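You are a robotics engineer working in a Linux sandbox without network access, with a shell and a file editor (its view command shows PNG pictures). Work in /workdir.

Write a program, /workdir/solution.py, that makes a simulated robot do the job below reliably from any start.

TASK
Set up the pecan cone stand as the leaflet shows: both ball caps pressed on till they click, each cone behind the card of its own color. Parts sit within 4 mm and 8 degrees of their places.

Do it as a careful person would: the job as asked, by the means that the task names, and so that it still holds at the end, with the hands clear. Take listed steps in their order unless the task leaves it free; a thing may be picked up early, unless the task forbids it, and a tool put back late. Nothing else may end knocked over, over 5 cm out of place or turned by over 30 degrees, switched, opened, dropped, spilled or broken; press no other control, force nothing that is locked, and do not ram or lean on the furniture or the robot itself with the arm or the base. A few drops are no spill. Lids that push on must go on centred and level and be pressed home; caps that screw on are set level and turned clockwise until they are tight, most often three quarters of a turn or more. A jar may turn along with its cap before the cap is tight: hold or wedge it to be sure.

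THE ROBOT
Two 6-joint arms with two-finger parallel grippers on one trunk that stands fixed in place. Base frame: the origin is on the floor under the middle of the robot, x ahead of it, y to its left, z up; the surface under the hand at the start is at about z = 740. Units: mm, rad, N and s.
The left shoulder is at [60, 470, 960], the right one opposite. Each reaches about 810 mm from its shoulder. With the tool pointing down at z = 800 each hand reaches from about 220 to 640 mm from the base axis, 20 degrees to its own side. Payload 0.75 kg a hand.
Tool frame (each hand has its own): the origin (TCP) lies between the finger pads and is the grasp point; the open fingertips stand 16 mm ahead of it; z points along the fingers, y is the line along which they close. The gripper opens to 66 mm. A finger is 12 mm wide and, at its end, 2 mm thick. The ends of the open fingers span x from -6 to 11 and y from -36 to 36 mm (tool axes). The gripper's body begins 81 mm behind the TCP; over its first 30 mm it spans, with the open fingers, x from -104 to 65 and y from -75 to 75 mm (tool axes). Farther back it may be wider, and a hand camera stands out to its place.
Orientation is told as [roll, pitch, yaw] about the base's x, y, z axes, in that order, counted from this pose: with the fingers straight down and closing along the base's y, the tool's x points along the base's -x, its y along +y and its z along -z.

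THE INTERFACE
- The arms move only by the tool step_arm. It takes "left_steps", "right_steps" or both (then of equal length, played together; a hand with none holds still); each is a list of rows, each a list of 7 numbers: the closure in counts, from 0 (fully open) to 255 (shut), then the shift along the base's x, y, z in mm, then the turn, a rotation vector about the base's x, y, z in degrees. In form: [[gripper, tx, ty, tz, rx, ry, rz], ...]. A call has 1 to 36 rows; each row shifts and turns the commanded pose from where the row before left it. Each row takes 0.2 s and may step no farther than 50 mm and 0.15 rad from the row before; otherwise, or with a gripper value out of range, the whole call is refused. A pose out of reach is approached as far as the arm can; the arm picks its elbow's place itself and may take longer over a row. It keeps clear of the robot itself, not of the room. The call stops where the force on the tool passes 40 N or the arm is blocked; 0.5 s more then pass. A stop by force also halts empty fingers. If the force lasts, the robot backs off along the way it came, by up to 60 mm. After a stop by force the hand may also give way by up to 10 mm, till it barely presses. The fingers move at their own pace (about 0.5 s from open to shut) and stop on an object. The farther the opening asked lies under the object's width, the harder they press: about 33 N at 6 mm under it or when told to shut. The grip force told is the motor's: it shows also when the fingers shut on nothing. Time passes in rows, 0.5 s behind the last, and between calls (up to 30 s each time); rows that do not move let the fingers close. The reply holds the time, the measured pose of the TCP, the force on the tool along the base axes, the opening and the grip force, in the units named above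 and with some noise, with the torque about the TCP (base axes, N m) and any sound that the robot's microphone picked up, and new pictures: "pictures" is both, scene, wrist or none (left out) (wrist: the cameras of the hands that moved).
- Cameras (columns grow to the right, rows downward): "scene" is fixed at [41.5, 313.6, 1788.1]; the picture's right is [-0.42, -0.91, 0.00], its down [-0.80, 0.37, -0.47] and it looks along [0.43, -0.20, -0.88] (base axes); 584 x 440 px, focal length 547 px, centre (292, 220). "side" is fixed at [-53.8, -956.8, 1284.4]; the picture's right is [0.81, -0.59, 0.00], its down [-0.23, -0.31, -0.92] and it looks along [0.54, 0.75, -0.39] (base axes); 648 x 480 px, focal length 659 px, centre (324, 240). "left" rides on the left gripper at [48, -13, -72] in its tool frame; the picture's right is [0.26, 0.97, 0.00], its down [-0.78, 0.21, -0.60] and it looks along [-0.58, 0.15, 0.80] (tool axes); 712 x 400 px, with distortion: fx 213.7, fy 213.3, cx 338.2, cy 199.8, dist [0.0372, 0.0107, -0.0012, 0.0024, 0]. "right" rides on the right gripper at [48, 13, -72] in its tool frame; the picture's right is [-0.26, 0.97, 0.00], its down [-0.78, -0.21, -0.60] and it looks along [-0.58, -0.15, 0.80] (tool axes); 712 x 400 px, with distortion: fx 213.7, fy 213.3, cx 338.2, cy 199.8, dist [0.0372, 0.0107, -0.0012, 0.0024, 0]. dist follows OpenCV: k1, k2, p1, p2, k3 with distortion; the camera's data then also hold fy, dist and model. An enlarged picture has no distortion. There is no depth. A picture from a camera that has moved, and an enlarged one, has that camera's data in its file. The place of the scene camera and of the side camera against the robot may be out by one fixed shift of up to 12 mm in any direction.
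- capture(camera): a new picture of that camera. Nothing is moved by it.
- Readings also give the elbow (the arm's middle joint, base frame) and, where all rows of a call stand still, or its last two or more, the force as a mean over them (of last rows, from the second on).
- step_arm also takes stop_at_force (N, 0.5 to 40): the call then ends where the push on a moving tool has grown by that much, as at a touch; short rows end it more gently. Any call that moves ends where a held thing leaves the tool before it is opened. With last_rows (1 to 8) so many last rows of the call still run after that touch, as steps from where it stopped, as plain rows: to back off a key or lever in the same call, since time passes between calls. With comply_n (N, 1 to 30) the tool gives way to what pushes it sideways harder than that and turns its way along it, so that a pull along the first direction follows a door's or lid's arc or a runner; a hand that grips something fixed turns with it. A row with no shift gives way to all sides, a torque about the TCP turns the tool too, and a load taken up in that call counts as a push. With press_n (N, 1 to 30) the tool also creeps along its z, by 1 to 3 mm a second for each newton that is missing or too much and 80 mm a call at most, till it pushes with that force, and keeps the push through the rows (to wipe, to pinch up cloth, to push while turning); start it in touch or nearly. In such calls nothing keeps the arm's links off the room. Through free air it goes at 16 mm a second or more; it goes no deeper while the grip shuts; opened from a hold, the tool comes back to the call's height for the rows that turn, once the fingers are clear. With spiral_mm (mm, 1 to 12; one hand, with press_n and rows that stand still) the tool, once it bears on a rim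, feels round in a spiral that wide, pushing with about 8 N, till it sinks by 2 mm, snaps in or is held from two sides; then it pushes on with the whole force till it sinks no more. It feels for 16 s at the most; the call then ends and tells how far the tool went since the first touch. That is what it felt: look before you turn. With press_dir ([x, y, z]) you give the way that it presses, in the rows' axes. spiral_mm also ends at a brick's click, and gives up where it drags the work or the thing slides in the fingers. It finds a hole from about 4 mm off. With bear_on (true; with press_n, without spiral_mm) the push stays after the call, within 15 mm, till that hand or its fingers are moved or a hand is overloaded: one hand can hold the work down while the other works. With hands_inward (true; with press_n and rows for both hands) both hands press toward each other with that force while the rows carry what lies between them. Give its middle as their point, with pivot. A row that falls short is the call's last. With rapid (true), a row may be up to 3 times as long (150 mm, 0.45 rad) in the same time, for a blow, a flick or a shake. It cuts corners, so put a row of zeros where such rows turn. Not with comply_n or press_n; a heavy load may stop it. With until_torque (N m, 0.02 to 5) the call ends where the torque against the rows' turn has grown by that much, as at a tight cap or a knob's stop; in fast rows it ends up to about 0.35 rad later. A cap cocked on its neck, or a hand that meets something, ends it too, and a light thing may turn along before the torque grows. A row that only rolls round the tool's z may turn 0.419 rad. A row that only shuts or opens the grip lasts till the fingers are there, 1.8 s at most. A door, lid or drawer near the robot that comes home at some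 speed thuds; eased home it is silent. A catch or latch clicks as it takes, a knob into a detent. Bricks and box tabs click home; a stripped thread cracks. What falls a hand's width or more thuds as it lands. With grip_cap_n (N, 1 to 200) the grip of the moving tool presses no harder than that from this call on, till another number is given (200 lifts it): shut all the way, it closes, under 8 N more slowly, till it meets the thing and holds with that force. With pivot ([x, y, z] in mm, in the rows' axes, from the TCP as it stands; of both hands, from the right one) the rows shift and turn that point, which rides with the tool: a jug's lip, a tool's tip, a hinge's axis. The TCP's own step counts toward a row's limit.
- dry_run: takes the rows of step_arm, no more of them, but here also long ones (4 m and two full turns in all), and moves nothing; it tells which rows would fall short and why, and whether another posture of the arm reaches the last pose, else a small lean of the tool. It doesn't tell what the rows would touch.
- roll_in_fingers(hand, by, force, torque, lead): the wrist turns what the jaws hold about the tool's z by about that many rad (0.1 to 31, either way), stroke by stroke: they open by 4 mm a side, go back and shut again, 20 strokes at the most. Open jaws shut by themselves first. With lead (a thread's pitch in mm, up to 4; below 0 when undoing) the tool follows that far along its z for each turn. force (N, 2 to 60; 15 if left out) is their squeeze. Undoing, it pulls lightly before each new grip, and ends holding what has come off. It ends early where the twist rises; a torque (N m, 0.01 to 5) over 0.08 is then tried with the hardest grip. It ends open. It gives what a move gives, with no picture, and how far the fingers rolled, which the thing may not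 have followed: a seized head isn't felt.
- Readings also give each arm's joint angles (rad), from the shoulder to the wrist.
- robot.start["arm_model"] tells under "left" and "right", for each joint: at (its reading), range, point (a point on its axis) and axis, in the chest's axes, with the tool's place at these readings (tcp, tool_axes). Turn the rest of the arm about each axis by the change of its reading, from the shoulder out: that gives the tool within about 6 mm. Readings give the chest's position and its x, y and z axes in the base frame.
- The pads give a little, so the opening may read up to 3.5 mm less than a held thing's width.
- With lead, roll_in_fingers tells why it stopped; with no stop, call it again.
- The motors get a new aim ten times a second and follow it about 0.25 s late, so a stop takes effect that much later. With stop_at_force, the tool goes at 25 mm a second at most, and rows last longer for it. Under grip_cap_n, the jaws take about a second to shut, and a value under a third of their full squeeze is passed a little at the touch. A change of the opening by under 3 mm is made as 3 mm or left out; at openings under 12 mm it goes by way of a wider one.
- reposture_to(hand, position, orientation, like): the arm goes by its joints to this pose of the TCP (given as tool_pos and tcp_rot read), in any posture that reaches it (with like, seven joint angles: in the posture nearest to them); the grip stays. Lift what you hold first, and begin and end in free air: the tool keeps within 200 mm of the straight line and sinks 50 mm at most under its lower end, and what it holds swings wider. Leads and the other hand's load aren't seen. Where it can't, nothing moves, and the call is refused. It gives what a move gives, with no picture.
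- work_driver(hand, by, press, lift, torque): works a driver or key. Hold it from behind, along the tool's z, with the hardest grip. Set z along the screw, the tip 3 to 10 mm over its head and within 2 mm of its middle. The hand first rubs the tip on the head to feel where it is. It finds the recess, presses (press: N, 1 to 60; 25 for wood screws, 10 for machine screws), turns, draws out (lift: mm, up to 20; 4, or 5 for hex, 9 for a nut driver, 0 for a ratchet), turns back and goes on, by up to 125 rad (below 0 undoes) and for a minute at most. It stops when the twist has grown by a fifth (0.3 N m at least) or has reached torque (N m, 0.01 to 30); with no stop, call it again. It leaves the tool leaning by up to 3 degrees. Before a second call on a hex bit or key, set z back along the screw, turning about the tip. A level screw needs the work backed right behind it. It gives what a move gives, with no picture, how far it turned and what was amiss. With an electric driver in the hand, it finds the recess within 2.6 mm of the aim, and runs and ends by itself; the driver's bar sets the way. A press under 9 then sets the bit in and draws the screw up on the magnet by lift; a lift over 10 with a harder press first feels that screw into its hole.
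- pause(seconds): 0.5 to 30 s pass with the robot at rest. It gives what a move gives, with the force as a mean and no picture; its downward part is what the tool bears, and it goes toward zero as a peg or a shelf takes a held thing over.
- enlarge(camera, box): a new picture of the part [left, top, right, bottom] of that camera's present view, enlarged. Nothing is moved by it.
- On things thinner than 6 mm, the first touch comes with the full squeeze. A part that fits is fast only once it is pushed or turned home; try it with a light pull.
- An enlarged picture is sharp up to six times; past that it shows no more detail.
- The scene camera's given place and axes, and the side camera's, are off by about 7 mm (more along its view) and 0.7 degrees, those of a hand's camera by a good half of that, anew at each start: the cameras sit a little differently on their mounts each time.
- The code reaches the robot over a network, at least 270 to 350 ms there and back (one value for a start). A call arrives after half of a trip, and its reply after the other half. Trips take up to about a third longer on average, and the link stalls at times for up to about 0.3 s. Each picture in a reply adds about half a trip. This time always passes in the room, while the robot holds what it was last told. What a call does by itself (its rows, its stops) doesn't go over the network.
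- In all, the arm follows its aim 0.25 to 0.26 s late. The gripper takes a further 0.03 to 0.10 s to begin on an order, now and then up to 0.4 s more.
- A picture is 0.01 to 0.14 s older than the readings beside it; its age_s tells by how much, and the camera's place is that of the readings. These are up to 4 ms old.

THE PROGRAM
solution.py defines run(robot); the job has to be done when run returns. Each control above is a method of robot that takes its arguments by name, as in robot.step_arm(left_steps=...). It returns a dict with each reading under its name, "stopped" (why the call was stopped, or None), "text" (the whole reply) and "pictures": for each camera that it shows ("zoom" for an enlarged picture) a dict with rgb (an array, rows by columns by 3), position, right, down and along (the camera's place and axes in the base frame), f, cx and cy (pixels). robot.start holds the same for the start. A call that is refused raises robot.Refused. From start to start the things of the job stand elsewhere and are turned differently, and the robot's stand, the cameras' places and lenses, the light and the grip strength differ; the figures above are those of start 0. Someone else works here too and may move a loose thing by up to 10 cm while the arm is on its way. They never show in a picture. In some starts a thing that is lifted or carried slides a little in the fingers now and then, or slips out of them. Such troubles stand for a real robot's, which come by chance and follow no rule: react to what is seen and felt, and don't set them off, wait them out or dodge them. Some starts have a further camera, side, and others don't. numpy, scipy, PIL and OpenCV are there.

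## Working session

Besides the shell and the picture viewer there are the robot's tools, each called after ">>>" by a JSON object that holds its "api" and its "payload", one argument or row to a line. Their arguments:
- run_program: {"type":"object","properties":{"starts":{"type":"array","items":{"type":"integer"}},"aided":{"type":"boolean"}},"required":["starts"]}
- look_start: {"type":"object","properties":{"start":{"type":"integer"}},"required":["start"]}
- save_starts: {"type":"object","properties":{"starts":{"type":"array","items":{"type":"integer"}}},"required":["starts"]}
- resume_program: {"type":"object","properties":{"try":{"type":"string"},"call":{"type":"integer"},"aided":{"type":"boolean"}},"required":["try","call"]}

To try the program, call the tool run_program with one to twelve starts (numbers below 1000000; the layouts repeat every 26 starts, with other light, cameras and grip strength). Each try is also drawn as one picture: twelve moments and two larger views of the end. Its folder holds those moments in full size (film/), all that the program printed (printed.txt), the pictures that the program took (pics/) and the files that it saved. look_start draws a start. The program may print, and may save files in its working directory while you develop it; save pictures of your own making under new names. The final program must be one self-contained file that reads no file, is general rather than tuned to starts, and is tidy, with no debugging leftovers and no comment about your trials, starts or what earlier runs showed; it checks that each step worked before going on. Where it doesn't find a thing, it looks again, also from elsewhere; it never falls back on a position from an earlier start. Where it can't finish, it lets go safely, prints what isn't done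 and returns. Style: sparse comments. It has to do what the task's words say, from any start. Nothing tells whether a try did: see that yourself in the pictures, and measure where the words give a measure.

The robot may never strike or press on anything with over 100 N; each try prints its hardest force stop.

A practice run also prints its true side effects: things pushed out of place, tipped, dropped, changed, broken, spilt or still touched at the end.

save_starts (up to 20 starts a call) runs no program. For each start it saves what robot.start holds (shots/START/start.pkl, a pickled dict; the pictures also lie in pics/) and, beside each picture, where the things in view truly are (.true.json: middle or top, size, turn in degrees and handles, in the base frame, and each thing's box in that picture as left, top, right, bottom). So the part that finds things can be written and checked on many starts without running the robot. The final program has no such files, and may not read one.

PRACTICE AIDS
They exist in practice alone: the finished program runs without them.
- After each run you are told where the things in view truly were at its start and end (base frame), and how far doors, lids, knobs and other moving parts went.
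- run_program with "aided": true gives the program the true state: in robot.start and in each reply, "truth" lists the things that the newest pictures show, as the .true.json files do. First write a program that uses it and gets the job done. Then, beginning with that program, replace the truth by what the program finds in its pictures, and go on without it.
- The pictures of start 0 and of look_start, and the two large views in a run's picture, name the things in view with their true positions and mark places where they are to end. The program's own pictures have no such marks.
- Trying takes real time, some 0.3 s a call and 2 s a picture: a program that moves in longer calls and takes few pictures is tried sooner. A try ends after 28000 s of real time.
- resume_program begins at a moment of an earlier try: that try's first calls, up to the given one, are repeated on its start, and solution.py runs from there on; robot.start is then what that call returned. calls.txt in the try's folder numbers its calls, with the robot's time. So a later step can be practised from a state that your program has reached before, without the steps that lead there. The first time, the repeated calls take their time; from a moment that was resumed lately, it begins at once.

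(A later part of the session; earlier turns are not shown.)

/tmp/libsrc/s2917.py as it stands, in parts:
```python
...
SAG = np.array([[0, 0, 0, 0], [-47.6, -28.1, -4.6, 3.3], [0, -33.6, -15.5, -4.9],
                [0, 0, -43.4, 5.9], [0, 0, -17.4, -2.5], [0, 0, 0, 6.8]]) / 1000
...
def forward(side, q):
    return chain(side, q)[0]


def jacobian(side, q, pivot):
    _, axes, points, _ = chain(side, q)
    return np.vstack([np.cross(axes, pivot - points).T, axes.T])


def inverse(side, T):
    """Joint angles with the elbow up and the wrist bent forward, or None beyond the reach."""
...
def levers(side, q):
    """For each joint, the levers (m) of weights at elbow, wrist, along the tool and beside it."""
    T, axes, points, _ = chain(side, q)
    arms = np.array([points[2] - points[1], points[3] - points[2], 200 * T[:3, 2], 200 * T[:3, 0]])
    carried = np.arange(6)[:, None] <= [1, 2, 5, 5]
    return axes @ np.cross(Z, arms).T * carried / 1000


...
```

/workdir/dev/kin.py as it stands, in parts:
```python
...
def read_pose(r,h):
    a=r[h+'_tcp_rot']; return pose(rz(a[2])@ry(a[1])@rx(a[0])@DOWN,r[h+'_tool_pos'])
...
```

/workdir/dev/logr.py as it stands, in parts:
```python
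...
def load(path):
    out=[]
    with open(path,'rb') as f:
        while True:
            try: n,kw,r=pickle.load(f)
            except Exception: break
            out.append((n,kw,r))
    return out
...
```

```bash
cd /workdir; cat dev/hooks.py dev/logr.py dev/mk.py dev/lib.py dev/t1.py dev/t2.py dev/viz.py; ls runs runs/013*; cat /tmp/j6.py
```

```text
"""development hooks: logging, overlays, checkpoints"""
import pickle,time,os,cv2,numpy as np
from logr import Log
from viz import draw,sheet
class Ctx: n=0; t0=time.time(); c0=time.process_time(); log=None
def wire(im,v,things,col,s=1):
    for t in things:
        for c in t.shape.corners:
            uv,d=v.project(c@t.T[:3,:3].T+t.T[:3,3])
            if d.min()>3:
                h=cv2.convexHull(((uv+.5)*s-.5).astype(np.float32))[:,0]; cv2.polylines(im,[np.round(h*16).astype(np.int32)],True,col,1,cv2.LINE_AA,4)
def say(*a):
    with open('dev.txt','a') as f: print(f'[{Ctx.log.n if Ctx.log else 0}]',*a,file=f)
def install(G,robot):
    Ctx.log=robot=Log(robot); np.set_printoptions(precision=2,suppress=True,linewidth=200)
    Scene,Trace=G['Scene'],G['Trace']; fit=Scene.fit
    def fit2(self,views,focus):
        Ctx.n+=1; T0={t:t.T.copy() for t in focus}; t0=time.process_time()
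        out=fit(self,views,focus); ims=[]
        for v in views:
            ims.append(draw([Trace(v,self.things,most=900)],1))
        os.makedirs('looks',exist_ok=True); sheet(ims,f'looks/{Ctx.n:03d}.jpg',len(ims))
        msg=[]
        for t,q in zip(focus,out):
            xi=G['untwist'](t.T@G['inv'](T0[t]),T0[t][:3,3]); msg.append(f'{t} {q:.2f} d{xi[:3].round(1)} {np.degrees(xi[3:]).round(1)}')
        say(f'look{Ctx.n}',','.join(v.camera for v in views),' | '.join(msg),*[f'{n[0]}b{a.bias[:3].round(1)}{np.degrees(np.linalg.norm(a.bias[3:])):.2f}' for n,a in self.arms.items() if any(v.camera==n for v in views)],f'{time.process_time()-t0:.1f}s')
        return out
    Scene.fit=fit2
    return robot
import pickle,time,numpy as np,cv2
class Log:
    """wraps the robot and records each call"""
    def __init__(s,robot,name='log.pkl'):
        s.r=robot; s.f=open(name,'wb'); s.Refused=robot.Refused; s.start=robot.start; s.n=0; s.put('start',{},robot.start)
    def put(s,name,kw,r,note=None):
        r=dict(r); pics={}
        for c,p in (r.get('pictures') or {}).items():
            p=dict(p); p['png']=cv2.imencode('.png',p.pop('rgb'))[1]; pics[c]=p
        r['pictures']=pics
        pickle.dump((name,kw,r),s.f); s.f.flush()
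    def note(s,**kw):
        pickle.dump(('note',kw,{}),s.f); s.f.flush()
    def __getattr__(s,name):
        def call(**kw):
            r=getattr(s.r,name)(**kw); s.n+=1; s.put(name,kw,r); return r
        return call
def load(path):
    out=[]
    with open(path,'rb') as f:
        while True:
            try: n,kw,r=pickle.load(f)
            except Exception: break
            out.append((n,kw,r))
    return out
def pic(p):
    p=dict(p); p['rgb']=cv2.imdecode(p['png'],1); return p
"""mk.py [test file] : builds solution.py from src (+ a development tail)"""
import glob,sys
src=''.join(open(f).read() for f in sorted(glob.glob('/workdir/src/[a-z]_*.py')))
if len(sys.argv)>1: src+='\n\nimport sys; sys.path.insert(0,"/workdir/dev")\n'+open(sys.argv[1]).read()
compile(src,'solution.py','exec'); open('/workdir/solution.py','w').write(src); print(len(src.splitlines()),'lines')
import glob,os
_src=''.join(open(f).read() for f in sorted(glob.glob('/workdir/src/[a-z]_*.py')))
os.makedirs('/tmp/libsrc',exist_ok=True); _p=f'/tmp/libsrc/s{os.getpid()}.py'; open(_p,'w').write(_src)
exec(compile(_src,_p,'exec'))
np.set_printoptions(precision=2,suppress=True,linewidth=200)
import hooks,time
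from hooks import say,wire
from viz import sheet
def run(robot):
    robot=hooks.install(globals(),robot); t0=time.time()
    c=Cell(robot); c.survey()
    print('missing',c.missing(),'edge',c.edge,'wall %.0f cpu %.0f'%(time.time()-t0,time.process_time()),'calls',robot.n)
    for a in c.arms.values(): say(a.name,deg(a.errors[:8]),a.errors[8:11],deg(a.errors[11:14]),a.errors[14],a.trail.T*1e3)
    base=c.all('base')[0]; ims=[]
    for arm in c.arms.values():
        oth=c.other(arm); best=None
        for x in range(330,480,15):
            for y in (range(-420,-150,15) if arm.side>0 else range(150,480,15)):
                T=pointing((x,y,TABLE+30),0); q=arm.solve(T)
                if q is None or x<c.edge+25: continue
                r=c.room(arm,q,0,c.things+c.bounds,60)
                if best is None or r>best[0]: best=r,T
        T=best[1]; arm.set_fingers(0); c.travel(arm,raised(T,30)); arm.settle(T)
        near=min([t for t in c.things if t.on is None],key=lambda t:norm(t.middle-T[:3,3]))
        c.look([arm.name],round_about(T[:3,3]*[1,1,0]+[0,0,TABLE],200),{near:1})
        rows=[]
        for h in (26,23,21,20,19,18,17,16,15,14,13,12,11):
            arm.move(raised(T,h-30),free=h>22); rows.append((h,round(arm.T[2,3]-TABLE,1)))
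        say(arm.name,rows,'bias',arm.bias[:3])
        arm.move(raised(T,10),free=False)
        errs=[]
        for d in ([1,0,0],[0,1,0],[-.5,-.5,0],[0,0,-3],[.4,0,-2],[0,-.6,-2],[2,2,5],[0,.5,0]):
            G=pose(p=d)@arm.T; e=[]
            for k in range(3): arm.move(G); e.append(arm.miss(G,[TIP])[0].round(2).tolist())
            say(d,e)
        for cam in c.fixed:
            v=c.snap(cam,round_about(arm.T[:3,3]-[0,0,30],90,200)); im=v.rgb.copy(); wire(im,v,arm.bodies,(255,0,255)); ims.append(im)
        arm.move(raised(T,100)); c.park(arm)
    sheet(ims,'grip.png',2)
import hooks,time
from hooks import say
def run(robot):
    robot=hooks.install(globals(),robot); rng=np.random.default_rng(0)
    T0=pointing((480,-380,940),30,20,15); T=T0.copy()
    def rep(tag,T):
        r=robot.reposture_to(hand='right',position=T[:3,3].tolist(),orientation=Rotation.from_matrix(T[:3,:3]@DOWN).as_euler('xyz').tolist()); robot.note(tag=tag,aim=T); return r
    def go(tag,rows,**kw):
        nonlocal T
        robot.step_arm(right_steps=[[0,*map(float,x)] for x in rows],**kw)
        for x in rows: T=pose(rot(rad(x[3:]))@T[:3,:3],T[:3,3]+x[:3])
        robot.note(tag=tag,aim=T)
    O=np.zeros(6)
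    def draw(p,a):
        G=twist(np.r_[rng.normal(size=3)*p,rng.normal(size=3)*a],T0[:3,3])@T0; xi=untwist(G@inv(T),T[:3,3]); return G,np.r_[xi[:3],deg(xi[3:])]
    print(rep('pre',T)['text'][-400:])
    for i in range(16): T=draw(1,.004)[0]; r=rep('rep small',T)
    print(r['text'][-300:])
    for i in range(10): T=draw(5,.02)[0]; rep('rep mid',T)
    for i in range(20): go('small',[draw(1,.004)[1],O,O])
    for i in range(20): go('mid',[draw(5,.02)[1],O,O])
    for i in range(16): go('still8',[draw(2,.008)[1]]+[O]*8)
    for i in range(16): go('rapid',[draw(2,.008)[1],O,O],rapid=True)
    for i in range(16): go('stop',[draw(2,.008)[1],O,O],stop_at_force=35)
    for i in range(16):
        z=np.r_[0,0,0,T0[:3,2]*2]; go('jiggle',[draw(2,.008)[1],z,-2*z,2*z,-z,O,O])
import numpy as np, cv2
from PIL import Image
def draw(traces,s=2,meas=True):
    v=traces[0].view
    im=cv2.resize(v.rgb,None,fx=s,fy=s,interpolation=cv2.INTER_CUBIC)
    for t in traces:
        if not len(t): continue
        t.update(); o,c=t.measure(2)
        for p,oo,cc in zip(t.uv,o,c):
            col=(0,255,0) if (abs(oo)<1.3 and cc>0) else (255,0,255)
            cv2.circle(im,tuple(int(round(x*16)) for x in (p+.5)*s-.5),int(16*(1.0 if s<1.5 else 1.3)),col,-1,cv2.LINE_AA,4)
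    return im
def sheet(ims,out,cols=2):
    w=max(i.shape[1] for i in ims);h=max(i.shape[0] for i in ims); rows=(len(ims)+cols-1)//cols
    W=np.zeros((h*rows,w*cols,3),np.uint8)
    for i,im in enumerate(ims):
        W[h*(i//cols):h*(i//cols)+im.shape[0],w*(i%cols):w*(i%cols)+im.shape[1]]=im
        cv2.putText(W,str(i),(w*(i%cols)+4,h*(i//cols)+16),0,0.55,(0,255,255),2)
    Image.fromarray(W).save(out)
def plot(curves,w=640,h=170,title=''):
    im=np.full((h,w,3),255,np.uint8); allv=np.concatenate(curves); lo,hi=allv.min(),allv.max(); hi=max(hi,lo+1e-6)
    Y=lambda v:int(h-10-(v-lo)/(hi-lo)*(h-20)); step=10**np.floor(np.log10((hi-lo)/1.5))
    for g in np.arange(np.ceil(lo/step)*step,hi,step): cv2.line(im,(0,Y(g)),(w,Y(g)),(225,225,225)); cv2.putText(im,'%g'%round(g,6),(0,Y(g)),0,.35,(90,90,90))
    for c,col in zip(curves,((220,0,0),(0,0,220),(0,150,0),(200,130,0))):
        P=np.array([(30+i*(w-40)//max(len(c)-1,1),Y(v)) for i,v in enumerate(c)],np.int32); cv2.polylines(im,[P],False,col,1,cv2.LINE_AA)
        for p in P: cv2.circle(im,tuple(int(x) for x in p),2,col,-1)
    cv2.rectangle(im,(0,0),(w-1,h-1),(0,0,0)); cv2.putText(im,title,(40,14),0,.45,(0,0,0)); return im
runs:
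002_start1
004_start0
005_start0
006_start0
007_start0
008_start0
009_start27
009_start29
009_start30
009_start33
009_start36
009_start38
010_start27
010_start30
011_start0
012_start0
013_start0

runs/013_start0:
calls.txt
film
film.png
log.pkl
pics
printed.txt
solution.py
import sys,pickle,glob; sys.path.insert(0,'dev')
from lib import *; from logr import load,pic; import kin; from viz import *
np.set_printoptions(precision=1)
L=load('runs/013_start0/log.pkl'); D=[]
for n,kw,r in L:
    if n=='note':
        q=inverse(1,kin.read_pose(last,'right')); a=inverse(1,kw['aim']); D.append((kw['tag'],a,q+(levers(1,q)*SAG).sum(1)))
    else: last=r
A=np.array([d[1] for d in D])*1e3; Q=np.array([d[2] for d in D])*1e3; ims=[]
for j in range(6):
    im=np.full((360,520,3),255,np.uint8); P=lambda x,y:(int(260+x*6),int(180-y*10))
    for g in range(-40,41,10): cv2.line(im,P(g,-20),P(g,20),(220,220,220) if g else (0,0,0)); cv2.line(im,P(-45,g/2),P(45,g/2),(220,220,220) if g else (0,0,0))
    for k in range(1,len(D)):
        cv2.circle(im,P(np.clip(A[k,j]-Q[k-1,j],-42,42),A[k,j]-Q[k,j]),3,(0,160,0) if D[k][0]=='jiggle' else (200,0,0) if 'rep' in D[k][0] else (0,0,200),-1)
    ims.append(im)
sheet(ims,'/tmp/a.png',3)
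```

```bash
cd /workdir; cat dev/kin.py | head -50; cat > /tmp/k1.py <<'E'
import sys,pickle,glob; sys.path.insert(0,'dev')
from lib import *; from logr import load,pic; import kin
np.set_printoptions(precision=1)
L=load('runs/013_start0/log.pkl'); D=[]
for n,kw,r in L:
    if n=='note':
        q=inverse(1,kin.read_pose(last,'right')); a=inverse(1,kw['aim']); D.append((kw['tag'],a,q+(levers(1,q)*SAG).sum(1),np.array(last['right_joint angles'])[[0,1,3,4,5,6]],q))
    else: last=r
a0=D[0][1]
for k,(t,a,q,j,q0) in enumerate(D[:70]):
    J=jacobian(1,a,forward(1,a)[:3,3])
    e=J@(a-D[k-1][2])
    print(f'{t:10s}',((a-a0)*1e3),((q-a0)*1e3),'res',((a-q)*1e3)[[0,3,4,5]],'j',(j-D[0][3])*1e3)
E
python3 /tmp/k1.py; cat runs/013_start0/printed.txt | head -20
```

```text
import numpy as np
from scipy.spatial.transform import Rotation
SIGN={'left':-1.0,'right':1.0}
SH={'left':np.array([60.,470,960]),'right':np.array([60.,-470,960])}
UP,FORE,HAND,BEND=305.94,300.0,199.7,0.1974
LIM=np.array([[-3.054,3.054],[-1.815,1.2217],[0.035,3.106],[-3.054,3.054],[-1.8326,2.199],[-3.054,3.054]])
def rx(a): c,s=np.cos(a),np.sin(a); return np.array([[1,0,0],[0,c,-s],[0,s,c]])
def ry(a): c,s=np.cos(a),np.sin(a); return np.array([[c,0,s],[0,1,0],[-s,0,c]])
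def rz(a): c,s=np.cos(a),np.sin(a); return np.array([[c,-s,0],[s,c,0],[0,0,1]])
DOWN=np.diag([-1.,1,-1])
def pose(R=None,p=(0,0,0)):
    T=np.eye(4)
    if R is not None: T[:3,:3]=R
    T[:3,3]=p; return T
def inv(T): return pose(T[:3,:3].T,-T[:3,:3].T@T[:3,3])
def rv(R): return Rotation.from_matrix(R).as_rotvec()
def rot(v): return Rotation.from_rotvec(v).as_matrix()
def read_pose(r,h):
    a=r[h+'_tcp_rot']; return pose(rz(a[2])@ry(a[1])@rx(a[0])@DOWN,r[h+'_tool_pos'])
def read_q(r,h): return np.delete(np.array(r[h+'_joint angles'],float),2)
def chain(h,q):
    s=SIGN[h]; R0=rz(s*q[0]); e=SH[h]+R0@ry(q[1]+BEND)[:,2]*UP
    R2=R0@ry(q[1]+q[2]); w=e+R2[:,2]*FORE; R3=R2@rz(s*q[3]); R4=R3@ry(q[4]); R=R4@rz(s*q[5])
    T=pose(R,w+R[:,2]*HAND)
    ax=np.array([[0,0,s],R0[:,1],R0[:,1],s*R2[:,2],R3[:,1],s*R[:,2]]); pt=np.array([SH[h],SH[h],e,w,w,w])
    return T,ax,pt
def fk(h,q): return chain(h,q)[0]
def jac(h,q):
    T,ax,pt=chain(h,q); return np.vstack([np.cross(ax,T[:3,3]-pt).T,ax.T])
def ik(h,T,like=None):
    s=SIGN[h]; w=T[:3,3]-HAND*T[:3,2]-SH[h]; d=np.linalg.norm(w)
    if d>UP+FORE-0.5: return None
    az=np.arctan2(w[1],w[0]); el=np.arctan2(np.hypot(w[0],w[1]),w[2])
    a=np.arccos((UP*UP+d*d-FORE*FORE)/(2*UP*d)); b=np.arccos((FORE*FORE+d*d-UP*UP)/(2*FORE*d))
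    q1=el-a-BEND; q2=el+b-q1
    M=(rz(az)@ry(el+b)).T@T[:3,:3]
    q4=np.arccos(np.clip(M[2,2],-1,1)); q3=np.arctan2(M[1,2],M[0,2]); q5=np.arctan2(M[2,1],-M[2,0])
    wrap=lambda x:(x+np.pi)%(2*np.pi)-np.pi
    A=np.array([s*az,q1,q2,s*q3,q4,s*q5]); B=np.array([s*az,q1,q2,wrap(s*q3+np.pi),-q4,wrap(s*q5+np.pi)])
    if like is None: return A
    return A if abs(A-like).sum()<=abs(B-like).sum() else B
def tool(p,yaw=0,lean=0,az=None):
    """yaw of hand (deg), lean outward (deg) towards azimuth az"""
    az=np.radians(yaw if az is None else az)
    return pose(rot(np.array([np.sin(az),-np.cos(az),0])*np.radians(lean))@rz(np.radians(yaw))@DOWN,p)
pre        [0. 0. 0. 0. 0. 0.] [  0.   -6.1 -11.4  -3.9   8.1   3.3] res [-0.   3.9 -8.1 -3.3] j [0. 0. 0. 0. 0. 0.]
rep small  [-0.7 -1.6  0.3  1.  -0.8 -2.8] [ 0.5 -6.5 -9.1 -5.4  3.7  4. ] res [-1.2  6.4 -4.5 -6.7] j [ 0.  0.  0.  0. -2. -2.]
rep small  [ 4.6  4.7 -3.4 -9.3 -2.9  8.8] [ 0.5 -6.5 -8.3 -5.4  3.   4. ] res [ 4.1 -3.9 -5.9  4.8] j [ 0.  0.  1.  0. -2. -2.]
rep small  [ 2.7 -6.  12.8 -6.1 -8.5  6.7] [ 0.8 -6.2  1.5 -4.9 -1.7  3.3] res [ 1.9 -1.2 -6.8  3.4] j [ 0.  0. 12.  0. -7. -2.]
rep small  [-0.2  0.3  1.   7.3 -5.  -5.1] [ 0.6 -5.7  1.   3.6 -0.4  0.1] res [-0.8  3.7 -4.6 -5.2] j [ 0.  1. 12.  8. -9. -6.]
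rep small  [ 1.7  3.2 -1.4 -5.6 -3.   3.2] [ 0.9 -5.7  1.2  0.4 -1.5  0.7] res [ 0.8 -6.  -1.5  2.5] j [ 0.  1. 12.  7. -9. -6.]
rep small  [-1.5 -2.6  4.   4.4 -0.9 -5.1] [ 1.8 -4.9  0.6 -4.5 -0.8  3.8] res [-3.2  8.9 -0.  -8.9] j [ 0.  1. 12.  1. -9. -6.]
rep small  [ -3.7  -5.8   6.4  11.4  -6.4 -15.6] [-0.1 -5.9  2.1  8.5 -2.6 -8.6] res [-3.6  2.8 -3.7 -7.1] j [  0.   1.  12.  14.  -9. -14.]
rep small  [ -0.1   7.  -11.7   3.3  10.9  -9.5] [-0.  -1.8 -7.2  1.8 11.2 -6.5] res [-0.   1.5 -0.3 -3.1] j [ -1.   3.   3.   8.   5. -14.]
rep small  [ 4.5  6.1 -9.7 -7.3  4.5  5.3] [ 0.9 -0.9 -9.6 -3.  12.6 -2.3] res [ 3.6 -4.2 -8.1  7.6] j [ 0.  5.  1.  3.  5. -9.]
rep small  [ 1.4 -6.6  8.5  0.6 -7.2  3.8] [ 1.6 -1.1  0.2 -4.4 -2.8  8.1] res [-0.2  5.  -4.3 -4.3] j [ 0.  5. 10.  3. -9.  0.]
rep small  [-1.9 -3.6 -2.1 -2.   7.3  0.2] [ 0.6 -2.2  2.9 -5.3  0.5  5.5] res [-2.5  3.3  6.9 -5.3] j [ 0.  5. 12.  0. -5.  0.]
rep small  [  6.6   5.5 -10.2 -13.3   6.6  10.1] [ 2.5 -1.7 -3.4 -8.5  4.6  9.7] res [ 4.1 -4.8  2.   0.4] j [ 2.  5.  7. -4. -2.  3.]
rep small  [ 0.  -0.6 -5.5 -5.8  4.7 -1.3] [ 2.6 -1.5 -7.3 -6.8  8.1  2. ] res [-2.6  0.9 -3.4 -3.3] j [ 2.  5.  3. -2.  2. -4.]
rep small  [ 7.7  0.6 -1.3 -9.5 -0.6 17. ] [ 3.1 -1.7 -6.6 -6.6 -0.9 13.6] res [ 4.6 -2.9  0.3  3.4] j [ 2.  5.  3.  0. -7.  7.]
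rep small  [ -1.2  -5.9   6.8   9.9  -4.5 -13. ] [ 0.2 -2.6  1.  10.6 -3.2 -9.9] res [-1.4 -0.7 -1.3 -3.1] j [  0.   5.  10.  15.  -7. -14.]
rep small  [ 5.   1.5 -0.8 -4.   0.8  2.8] [ 0.3 -2.3  0.3  7.  -1.6 -7.5] res [  4.8 -11.    2.4  10.2] j [  0.   5.  10.  12.  -7. -14.]
rep mid    [  1.2  17.3  -2.4 -25.    0.7  -8.5] [  0.3   8.5  -1.4 -19.    1.8  -9.3] res [ 1.  -5.9 -1.1  0.8] j [  0.  15.  10. -14.  -7. -16.]
rep mid    [ -2.  -15.8   6.8 -29.8   0.1  -2.2] [  0.   -3.2  -0.6 -28.    0.9  -2.3] res [-2.  -1.8 -0.8  0. ] j [  0.   3.  10. -25.  -5.  -6.]
rep mid    [ 10.1 -28.5  48.6   0.2 -22.2   5.7] [  8.6 -13.2  37.1  -5.3 -16.    5.6] res [ 1.4  5.5 -6.1  0.1] j [  7.  -7.  47.   0. -23.   0.]
rep mid    [-25.3   6.  -36.7  42.7  47.1 -67.6] [-22.2  -2.9 -30.9  37.2  44.8 -60.2] res [-3.1  5.5  2.4 -7.4] j [-24.   3. -20.  43.  37. -68.]
rep mid    [ 26.6  15.3 -22.7 -57.3  10.8  69.8] [ 23.6   8.5 -31.8 -48.1  19.   58.7] res [ 2.9 -9.2 -8.2 11.2] j [ 21.  14. -21. -42.  12.  50.]
rep mid    [ 19.5 -23.4  45.3 -39.6 -38.1  32.8] [ 22.  -10.6  37.1 -40.9 -37.   35.3] res [-2.5  1.3 -1.1 -2.5] j [ 21.  -6.  47. -37. -44.  29.]
rep mid    [ -0.8  21.2 -33.   43.   36.7 -42.2] [  1.3   8.4 -20.   40.4  25.7 -43.1] res [-2.1  2.6 11.   0.9] j [  0.  15. -11.  43.  19. -49.]
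rep mid    [ 17.1 -30.5  32.5   8.4   3.3   6.5] [ 15.4 -14.4  20.    9.4   8.6   3.9] res [ 1.7 -1.  -5.3  2.6] j [14. -9. 31. 15.  0. -2.]
rep mid    [ -7.2  10.5  25.1   9.  -50.  -36.5] [ -4.3   0.4  22.2   9.9 -46.1 -32.7] res [-2.9 -0.8 -3.9 -3.8] j [ -5.   7.  33.  14. -52. -37.]
rep mid    [ 12.8   2.7  11.5 -33.7 -12.9  60.2] [ 10.3   1.   16.2 -29.4 -15.   55.9] res [ 2.5 -4.3  2.1  4.3] j [ 11.   7.  28. -25. -23.  50.]
small      [  4.4   4.3  -2.4 -14.6   1.9  12.5] [  7.6   1.    6.3 -13.7  -4.7  14.9] res [-3.2 -0.9  6.6 -2.4] j [  7.   7.  17.  -9. -12.   8.]
small      [ 0.8 -4.1 -1.4 -3.6  5.6  8.9] [ 3.6  1.   1.8 -3.1  3.3  6.4] res [-2.8 -0.5  2.3  2.5] j [ 4.  7. 12.  0. -5.  3.]
small      [  0.8   5.6 -12.3   1.2  10.2  -1. ] [ 5.2  1.  -6.4 -4.   8.3  8.9] res [-4.4  5.2  2.  -9.9] j [4. 7. 5. 1. 0. 1.]
small      [ -1.9  -0.2   7.8   4.2 -16.   -3.3] [ -0.6  -0.5   4.3   7.  -18.1  -4.7] res [-1.3 -2.7  2.1  1.4] j [ -1.   7.  14.  12. -24. -11.]
small      [-2.5 -2.8  1.8  0.7 -0.5 -5.2] [-1.3  0.4  3.5  0.   2.5 -2.3] res [-1.2  0.7 -3.  -2.9] j [-1.  7. 14.  3. -5. -7.]
small      [  6.8  -4.5   6.4 -10.2  -9.5  17.2] [ 4.3 -0.1  3.1 -9.2  2.4 17.9] res [  2.5  -1.  -11.8  -0.8] j [ 4.  7. 14. -6. -5. 12.]
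small      [-3.1  0.6  1.9  7.8 -8.8 -4.6] [-1.8 -0.4  3.  11.6 -4.9 -9. ] res [-1.3 -3.8 -3.8  4.4] j [ -1.   5.  14.  15. -12. -14.]
small      [  3.2  -2.8   7.6  -4.8 -10.6   2.2] [-0.2  0.5  1.2 -1.7 -4.3 -0.3] res [ 3.5 -3.1 -6.3  2.5] j [ -1.   5.  14.   3. -12.  -7.]
small      [ 0.   1.5 -2.5 -4.6  0.2 -3.8] [-0.3  0.2  1.8 -3.  -2.3 -5.4] res [ 0.3 -1.6  2.5  1.6] j [ -1.   5.  12.   3.  -9. -13.]
small      [ 4.7  2.3  0.1  1.8 -3.7  1.7] [ 0.6  0.4 -0.  -0.8  0.  -6.1] res [ 4.1  2.5 -3.8  7.8] j [  0.   5.  12.   5.  -9. -13.]
small      [-6.2 -0.5  4.7 15.2 -6.8 -5. ] [-4.1 -0.1  0.7 16.5 -2.4 -7.8] res [-2.1 -1.3 -4.5  2.8] j [ -5.   5.  12.  22. -10. -16.]
small      [-0.9  0.6  0.5  8.2  1.9 -3.8] [-4.1  0.5 -0.5 12.  -0.9 -5.7] res [ 3.2 -3.8  2.8  1.9] j [ -5.   5.  12.  17. -10. -13.]
small      [-1.2  1.8 -1.3 -2.9  5.6 -6.5] [-2.9 -0.2  0.9  2.4  4.1 -4.3] res [ 1.8 -5.4  1.5 -2.2] j [ -3.   5.  12.   8.  -2. -13.]
small      [  1.6  -7.3  19.  -10.9 -23.3  11. ] [  0.2  -0.3   9.3  -8.3 -17.6   3.1] res [ 1.5 -2.6 -5.7  7.9] j [ -1.   5.  21.  -2. -24.  -4.]
small      [ -1.5   5.9 -12.8   0.   14.2  -2.1] [ -0.5  -0.9 -10.7  -0.7  15.9   1.4] res [-1.   0.8 -1.7 -3.4] j [-1.  5.  0.  3.  9. -4.]
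small      [  9.6   1.7  -1.6 -10.8   1.4  15.1] [  6.1  -1.  -10.1  -7.5   1.2  10.5] res [ 3.4 -3.3  0.2  4.6] j [ 6.  5.  0. -2. -5.  3.]
small      [-4.7 -0.  -2.   6.3 -1.  -8.5] [-4.  -0.4 -9.4  9.7  1.4 -9.9] res [-0.7 -3.4 -2.4  1.4] j [ -5.   5.   1.  14.  -5. -14.]
small      [ 8.5 -1.8  5.9 -8.1 -8.2 13.9] [ 5.9 -0.6 -3.2 -4.5 -5.3  8.1] res [ 2.6 -3.5 -2.9  5.8] j [  6.   5.   7.   1. -12.   1.]
small      [ 3.7 -1.3  5.3 -5.6 -9.6  9.7] [ 6.  -0.6 -2.4 -4.5 -6.   8.2] res [-2.3 -1.1 -3.6  1.5] j [  6.   5.   8.   1. -12.   1.]
small      [  4.4   8.5  -7.8 -10.1  -3.6   9.2] [ 5.9 -0.7 -1.9 -4.9 -6.8  6.4] res [-1.5 -5.2  3.2  2.7] j [  4.   5.   8.   1. -12.   0.]
mid        [-24.2   9.3  11.3  48.4 -15.6 -40.5] [-23.8  -0.7   6.9  50.  -17.2 -43.5] res [-0.4 -1.6  1.6  3. ] j [-24.   7.  17.  54. -23. -49.]
mid        [ -1.7   6.9  51.  -10.2 -79.7  22.7] [ -1.2   0.2  43.5 -16.3 -76.   31.1] res [-0.4  6.1 -3.7 -8.5] j [ -3.   7.  54. -11. -84.  24.]
mid        [ 22.2   9.9   3.7 -36.8   4.8  24.1] [ 17.2   0.3  11.8 -27.3   0.5  17. ] res [ 5.  -9.5  4.3  7.1] j [ 16.   7.  22. -23.  -7.  10.]
mid        [  6.8 -22.   41.    7.6 -44.6 -15.5] [  9.5 -10.8  37.5   4.9 -45.3 -11. ] res [-2.7  2.6  0.6 -4.5] j [  9.  -6.  47.   8. -52. -14.]
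mid        [  42.1   26.8  -50.2 -112.1   47.    92.2] [  40.7   15.   -40.5 -117.5   41.    97.4] res [ 1.5  5.4  6.  -5.2] j [  41.   22.  -30. -112.   35.   90.]
mid        [-10.1  -7.6  10.9  10.1  -9.9  -5.7] [-9.7  1.7  5.8  6.3 -8.7 -1.7] res [-0.4  3.8 -1.2 -4. ] j [-10.   8.  15.  12. -16.  -7.]
mid        [-17.3   0.2 -14.9   6.2  -1.4 -15.1] [-13.8   2.2  -6.5   2.6  -2.   -8.1] res [-3.5  3.6  0.5 -6.9] j [-14.   7.   5.   8. -10. -14.]
mid        [ 18.8 -22.7  28.3 -26.6 -25.1  25.2] [ 15.7  -9.6  16.5 -21.9 -17.7  20.9] res [ 3.1 -4.8 -7.3  4.4] j [ 16.  -4.  29. -18. -26.  14.]
mid        [  0.6  12.1 -24.6 -12.7  15.1  12.7] [  3.    0.1 -16.4 -16.3  11.2  11.2] res [-2.4  3.6  3.9  1.5] j [  4.   7.  -6. -13.   5.   7.]
mid        [-18.3  -0.7 -12.8   0.7  21.7 -11.9] [-21.6   0.4 -17.6   6.   26.3 -16.8] res [ 3.3 -5.3 -4.6  4.9] j [-20.   7.  -6.   8.  18. -20.]
mid        [  3.1 -12.9  -1.4 -48.7   0.7  19.6] [ -1.5  -1.2 -11.5 -43.3   6.9  15.5] res [ 4.6 -5.4 -6.1  4.2] j [ -1.   5.  -2. -39.   0.  10.]
mid        [ 14.4  25.  -29.5 -44.8   6.5  35.6] [ 11.2  16.2 -25.3 -43.    4.8  28.2] res [ 3.1 -1.9  1.7  7.3] j [ 11.  22. -14. -37.  -3.  21.]
mid        [-12.4  30.1  -7.2  50.8 -37.8 -19.6] [ -9.   20.6 -18.7  43.7 -30.5 -15.6] res [-3.4  7.2 -7.3 -4.1] j [-10.  26.  -7.  49. -38. -21.]
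mid        [-12.1  31.9 -39.7  23.7  24.9 -43.3] [-11.6  22.2 -33.6  24.6  19.4 -35.9] res [-0.5 -0.8  5.4 -7.4] j [-12.  29. -23.  29.  12. -42.]
mid        [ 41.  -26.8  21.4 -44.2  -9.3  83.9] [ 40.2 -14.   11.1 -40.8  -4.4  74.9] res [ 0.8 -3.4 -4.9  9. ] j [ 41.  -9.  22. -35. -12.  69.]
mid        [-16.6   7.2   3.9  27.4  -6.4 -21.9] [-13.9  -0.3   7.6  21.1  -5.  -15.1] res [-2.7  6.3 -1.4 -6.8] j [-15.   5.  17.  28. -12. -21.]
mid        [ 17.6  32.5 -28.8 -12.2  17.1   9.2] [ 20.5  22.7 -19.7 -14.7  10.1   8.7] res [-2.9  2.5  6.9  0.5] j [ 20.  29.  -9. -11.   4.   3.]
mid        [ 31.5   9.8   9.6 -58.  -30.   57.2] [ 24.7  20.8   4.6 -43.7 -26.3  38.8] res [  6.7 -14.3  -3.7  18.4] j [ 27.  28.  15. -40. -35.  36.]
mid        [  2.6 -14.1  40.9 -18.5 -44.    2.6] [  6.4  -3.3  35.5 -21.2 -46.4   7.9] res [-3.8  2.7  2.4 -5.3] j [  6.   3.  45. -16. -52.   1.]
mid        [ -4.2  17.6 -23.   -9.8  18.1  -1.6] [ -3.    7.7 -17.3  -4.9  16.8  -9. ] res [-1.2 -4.9  1.3  7.5] j [ -3.  14.  -6.  -2.   9. -13.]
still8     [-10.    5.5  -9.1  10.9   0.5 -20.5] [ -7.6   7.7 -16.7   9.2  11.2 -20.6] res [ -2.4   1.7 -10.6   0.1] j [ -8.  14.  -6.  15.   4. -27.]
still8     [  8.6  -6.7  21.4   8.3 -24.9  -5.2] [  6.2   1.4  18.3  11.1 -25.4  -8.9] res [ 2.4 -2.8  0.5  3.7] j [  6.   7.  29.  14. -33. -13.]
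still8     [ 1.6 -4.5  6.7 -1.3 -7.1 27.4] [  4.5   0.7  15.    2.7 -10.6  23.2] res [-2.9 -4.1  3.5  4.2] j [  4.   7.  26.   7. -17.  17.]

right_tool_pos: [479.0, -380.8, 937.2]
right_tcp_rot: [-0.092, -0.323, 0.538]
right_contact_force: [0.6, -0.6, 2.7]
right_moment: [0.05, 0.22, 0.0]
right_gripper_width: 65.9
right_grip_force: 0.0
right_joint angles: [0.202, 0.105, 0.0, 1.901, 0.023, 0.801, -0.333]
right_elbow: [149.1, -452.0, 1252.1]
chest position: [0.1, 0.2, 959.9]
chest axes: [[1.0, 0.0, 0.0], [0.0, 1.0, 0.0], [0.0, 0.0, 1.0]]
0.7, 0.1, 0.1]
right_moment: [0.07, -0.01, -0.05]
right_gripper_width: 65.9
right_grip_force: 0.1
right_joint angles: [0.202, 0.11, 0.0, 1.911, 0.035, 0.794, -0.347]
right_elbow: [150.1, -452.1, 1252.2]
chest position: [0.1, 0.2, 959.9]
chest axes: [[1.0, 0.0, 0.0], [0.0, 1.0, 0.0], [0.0, 0.0, 1.0]]
```

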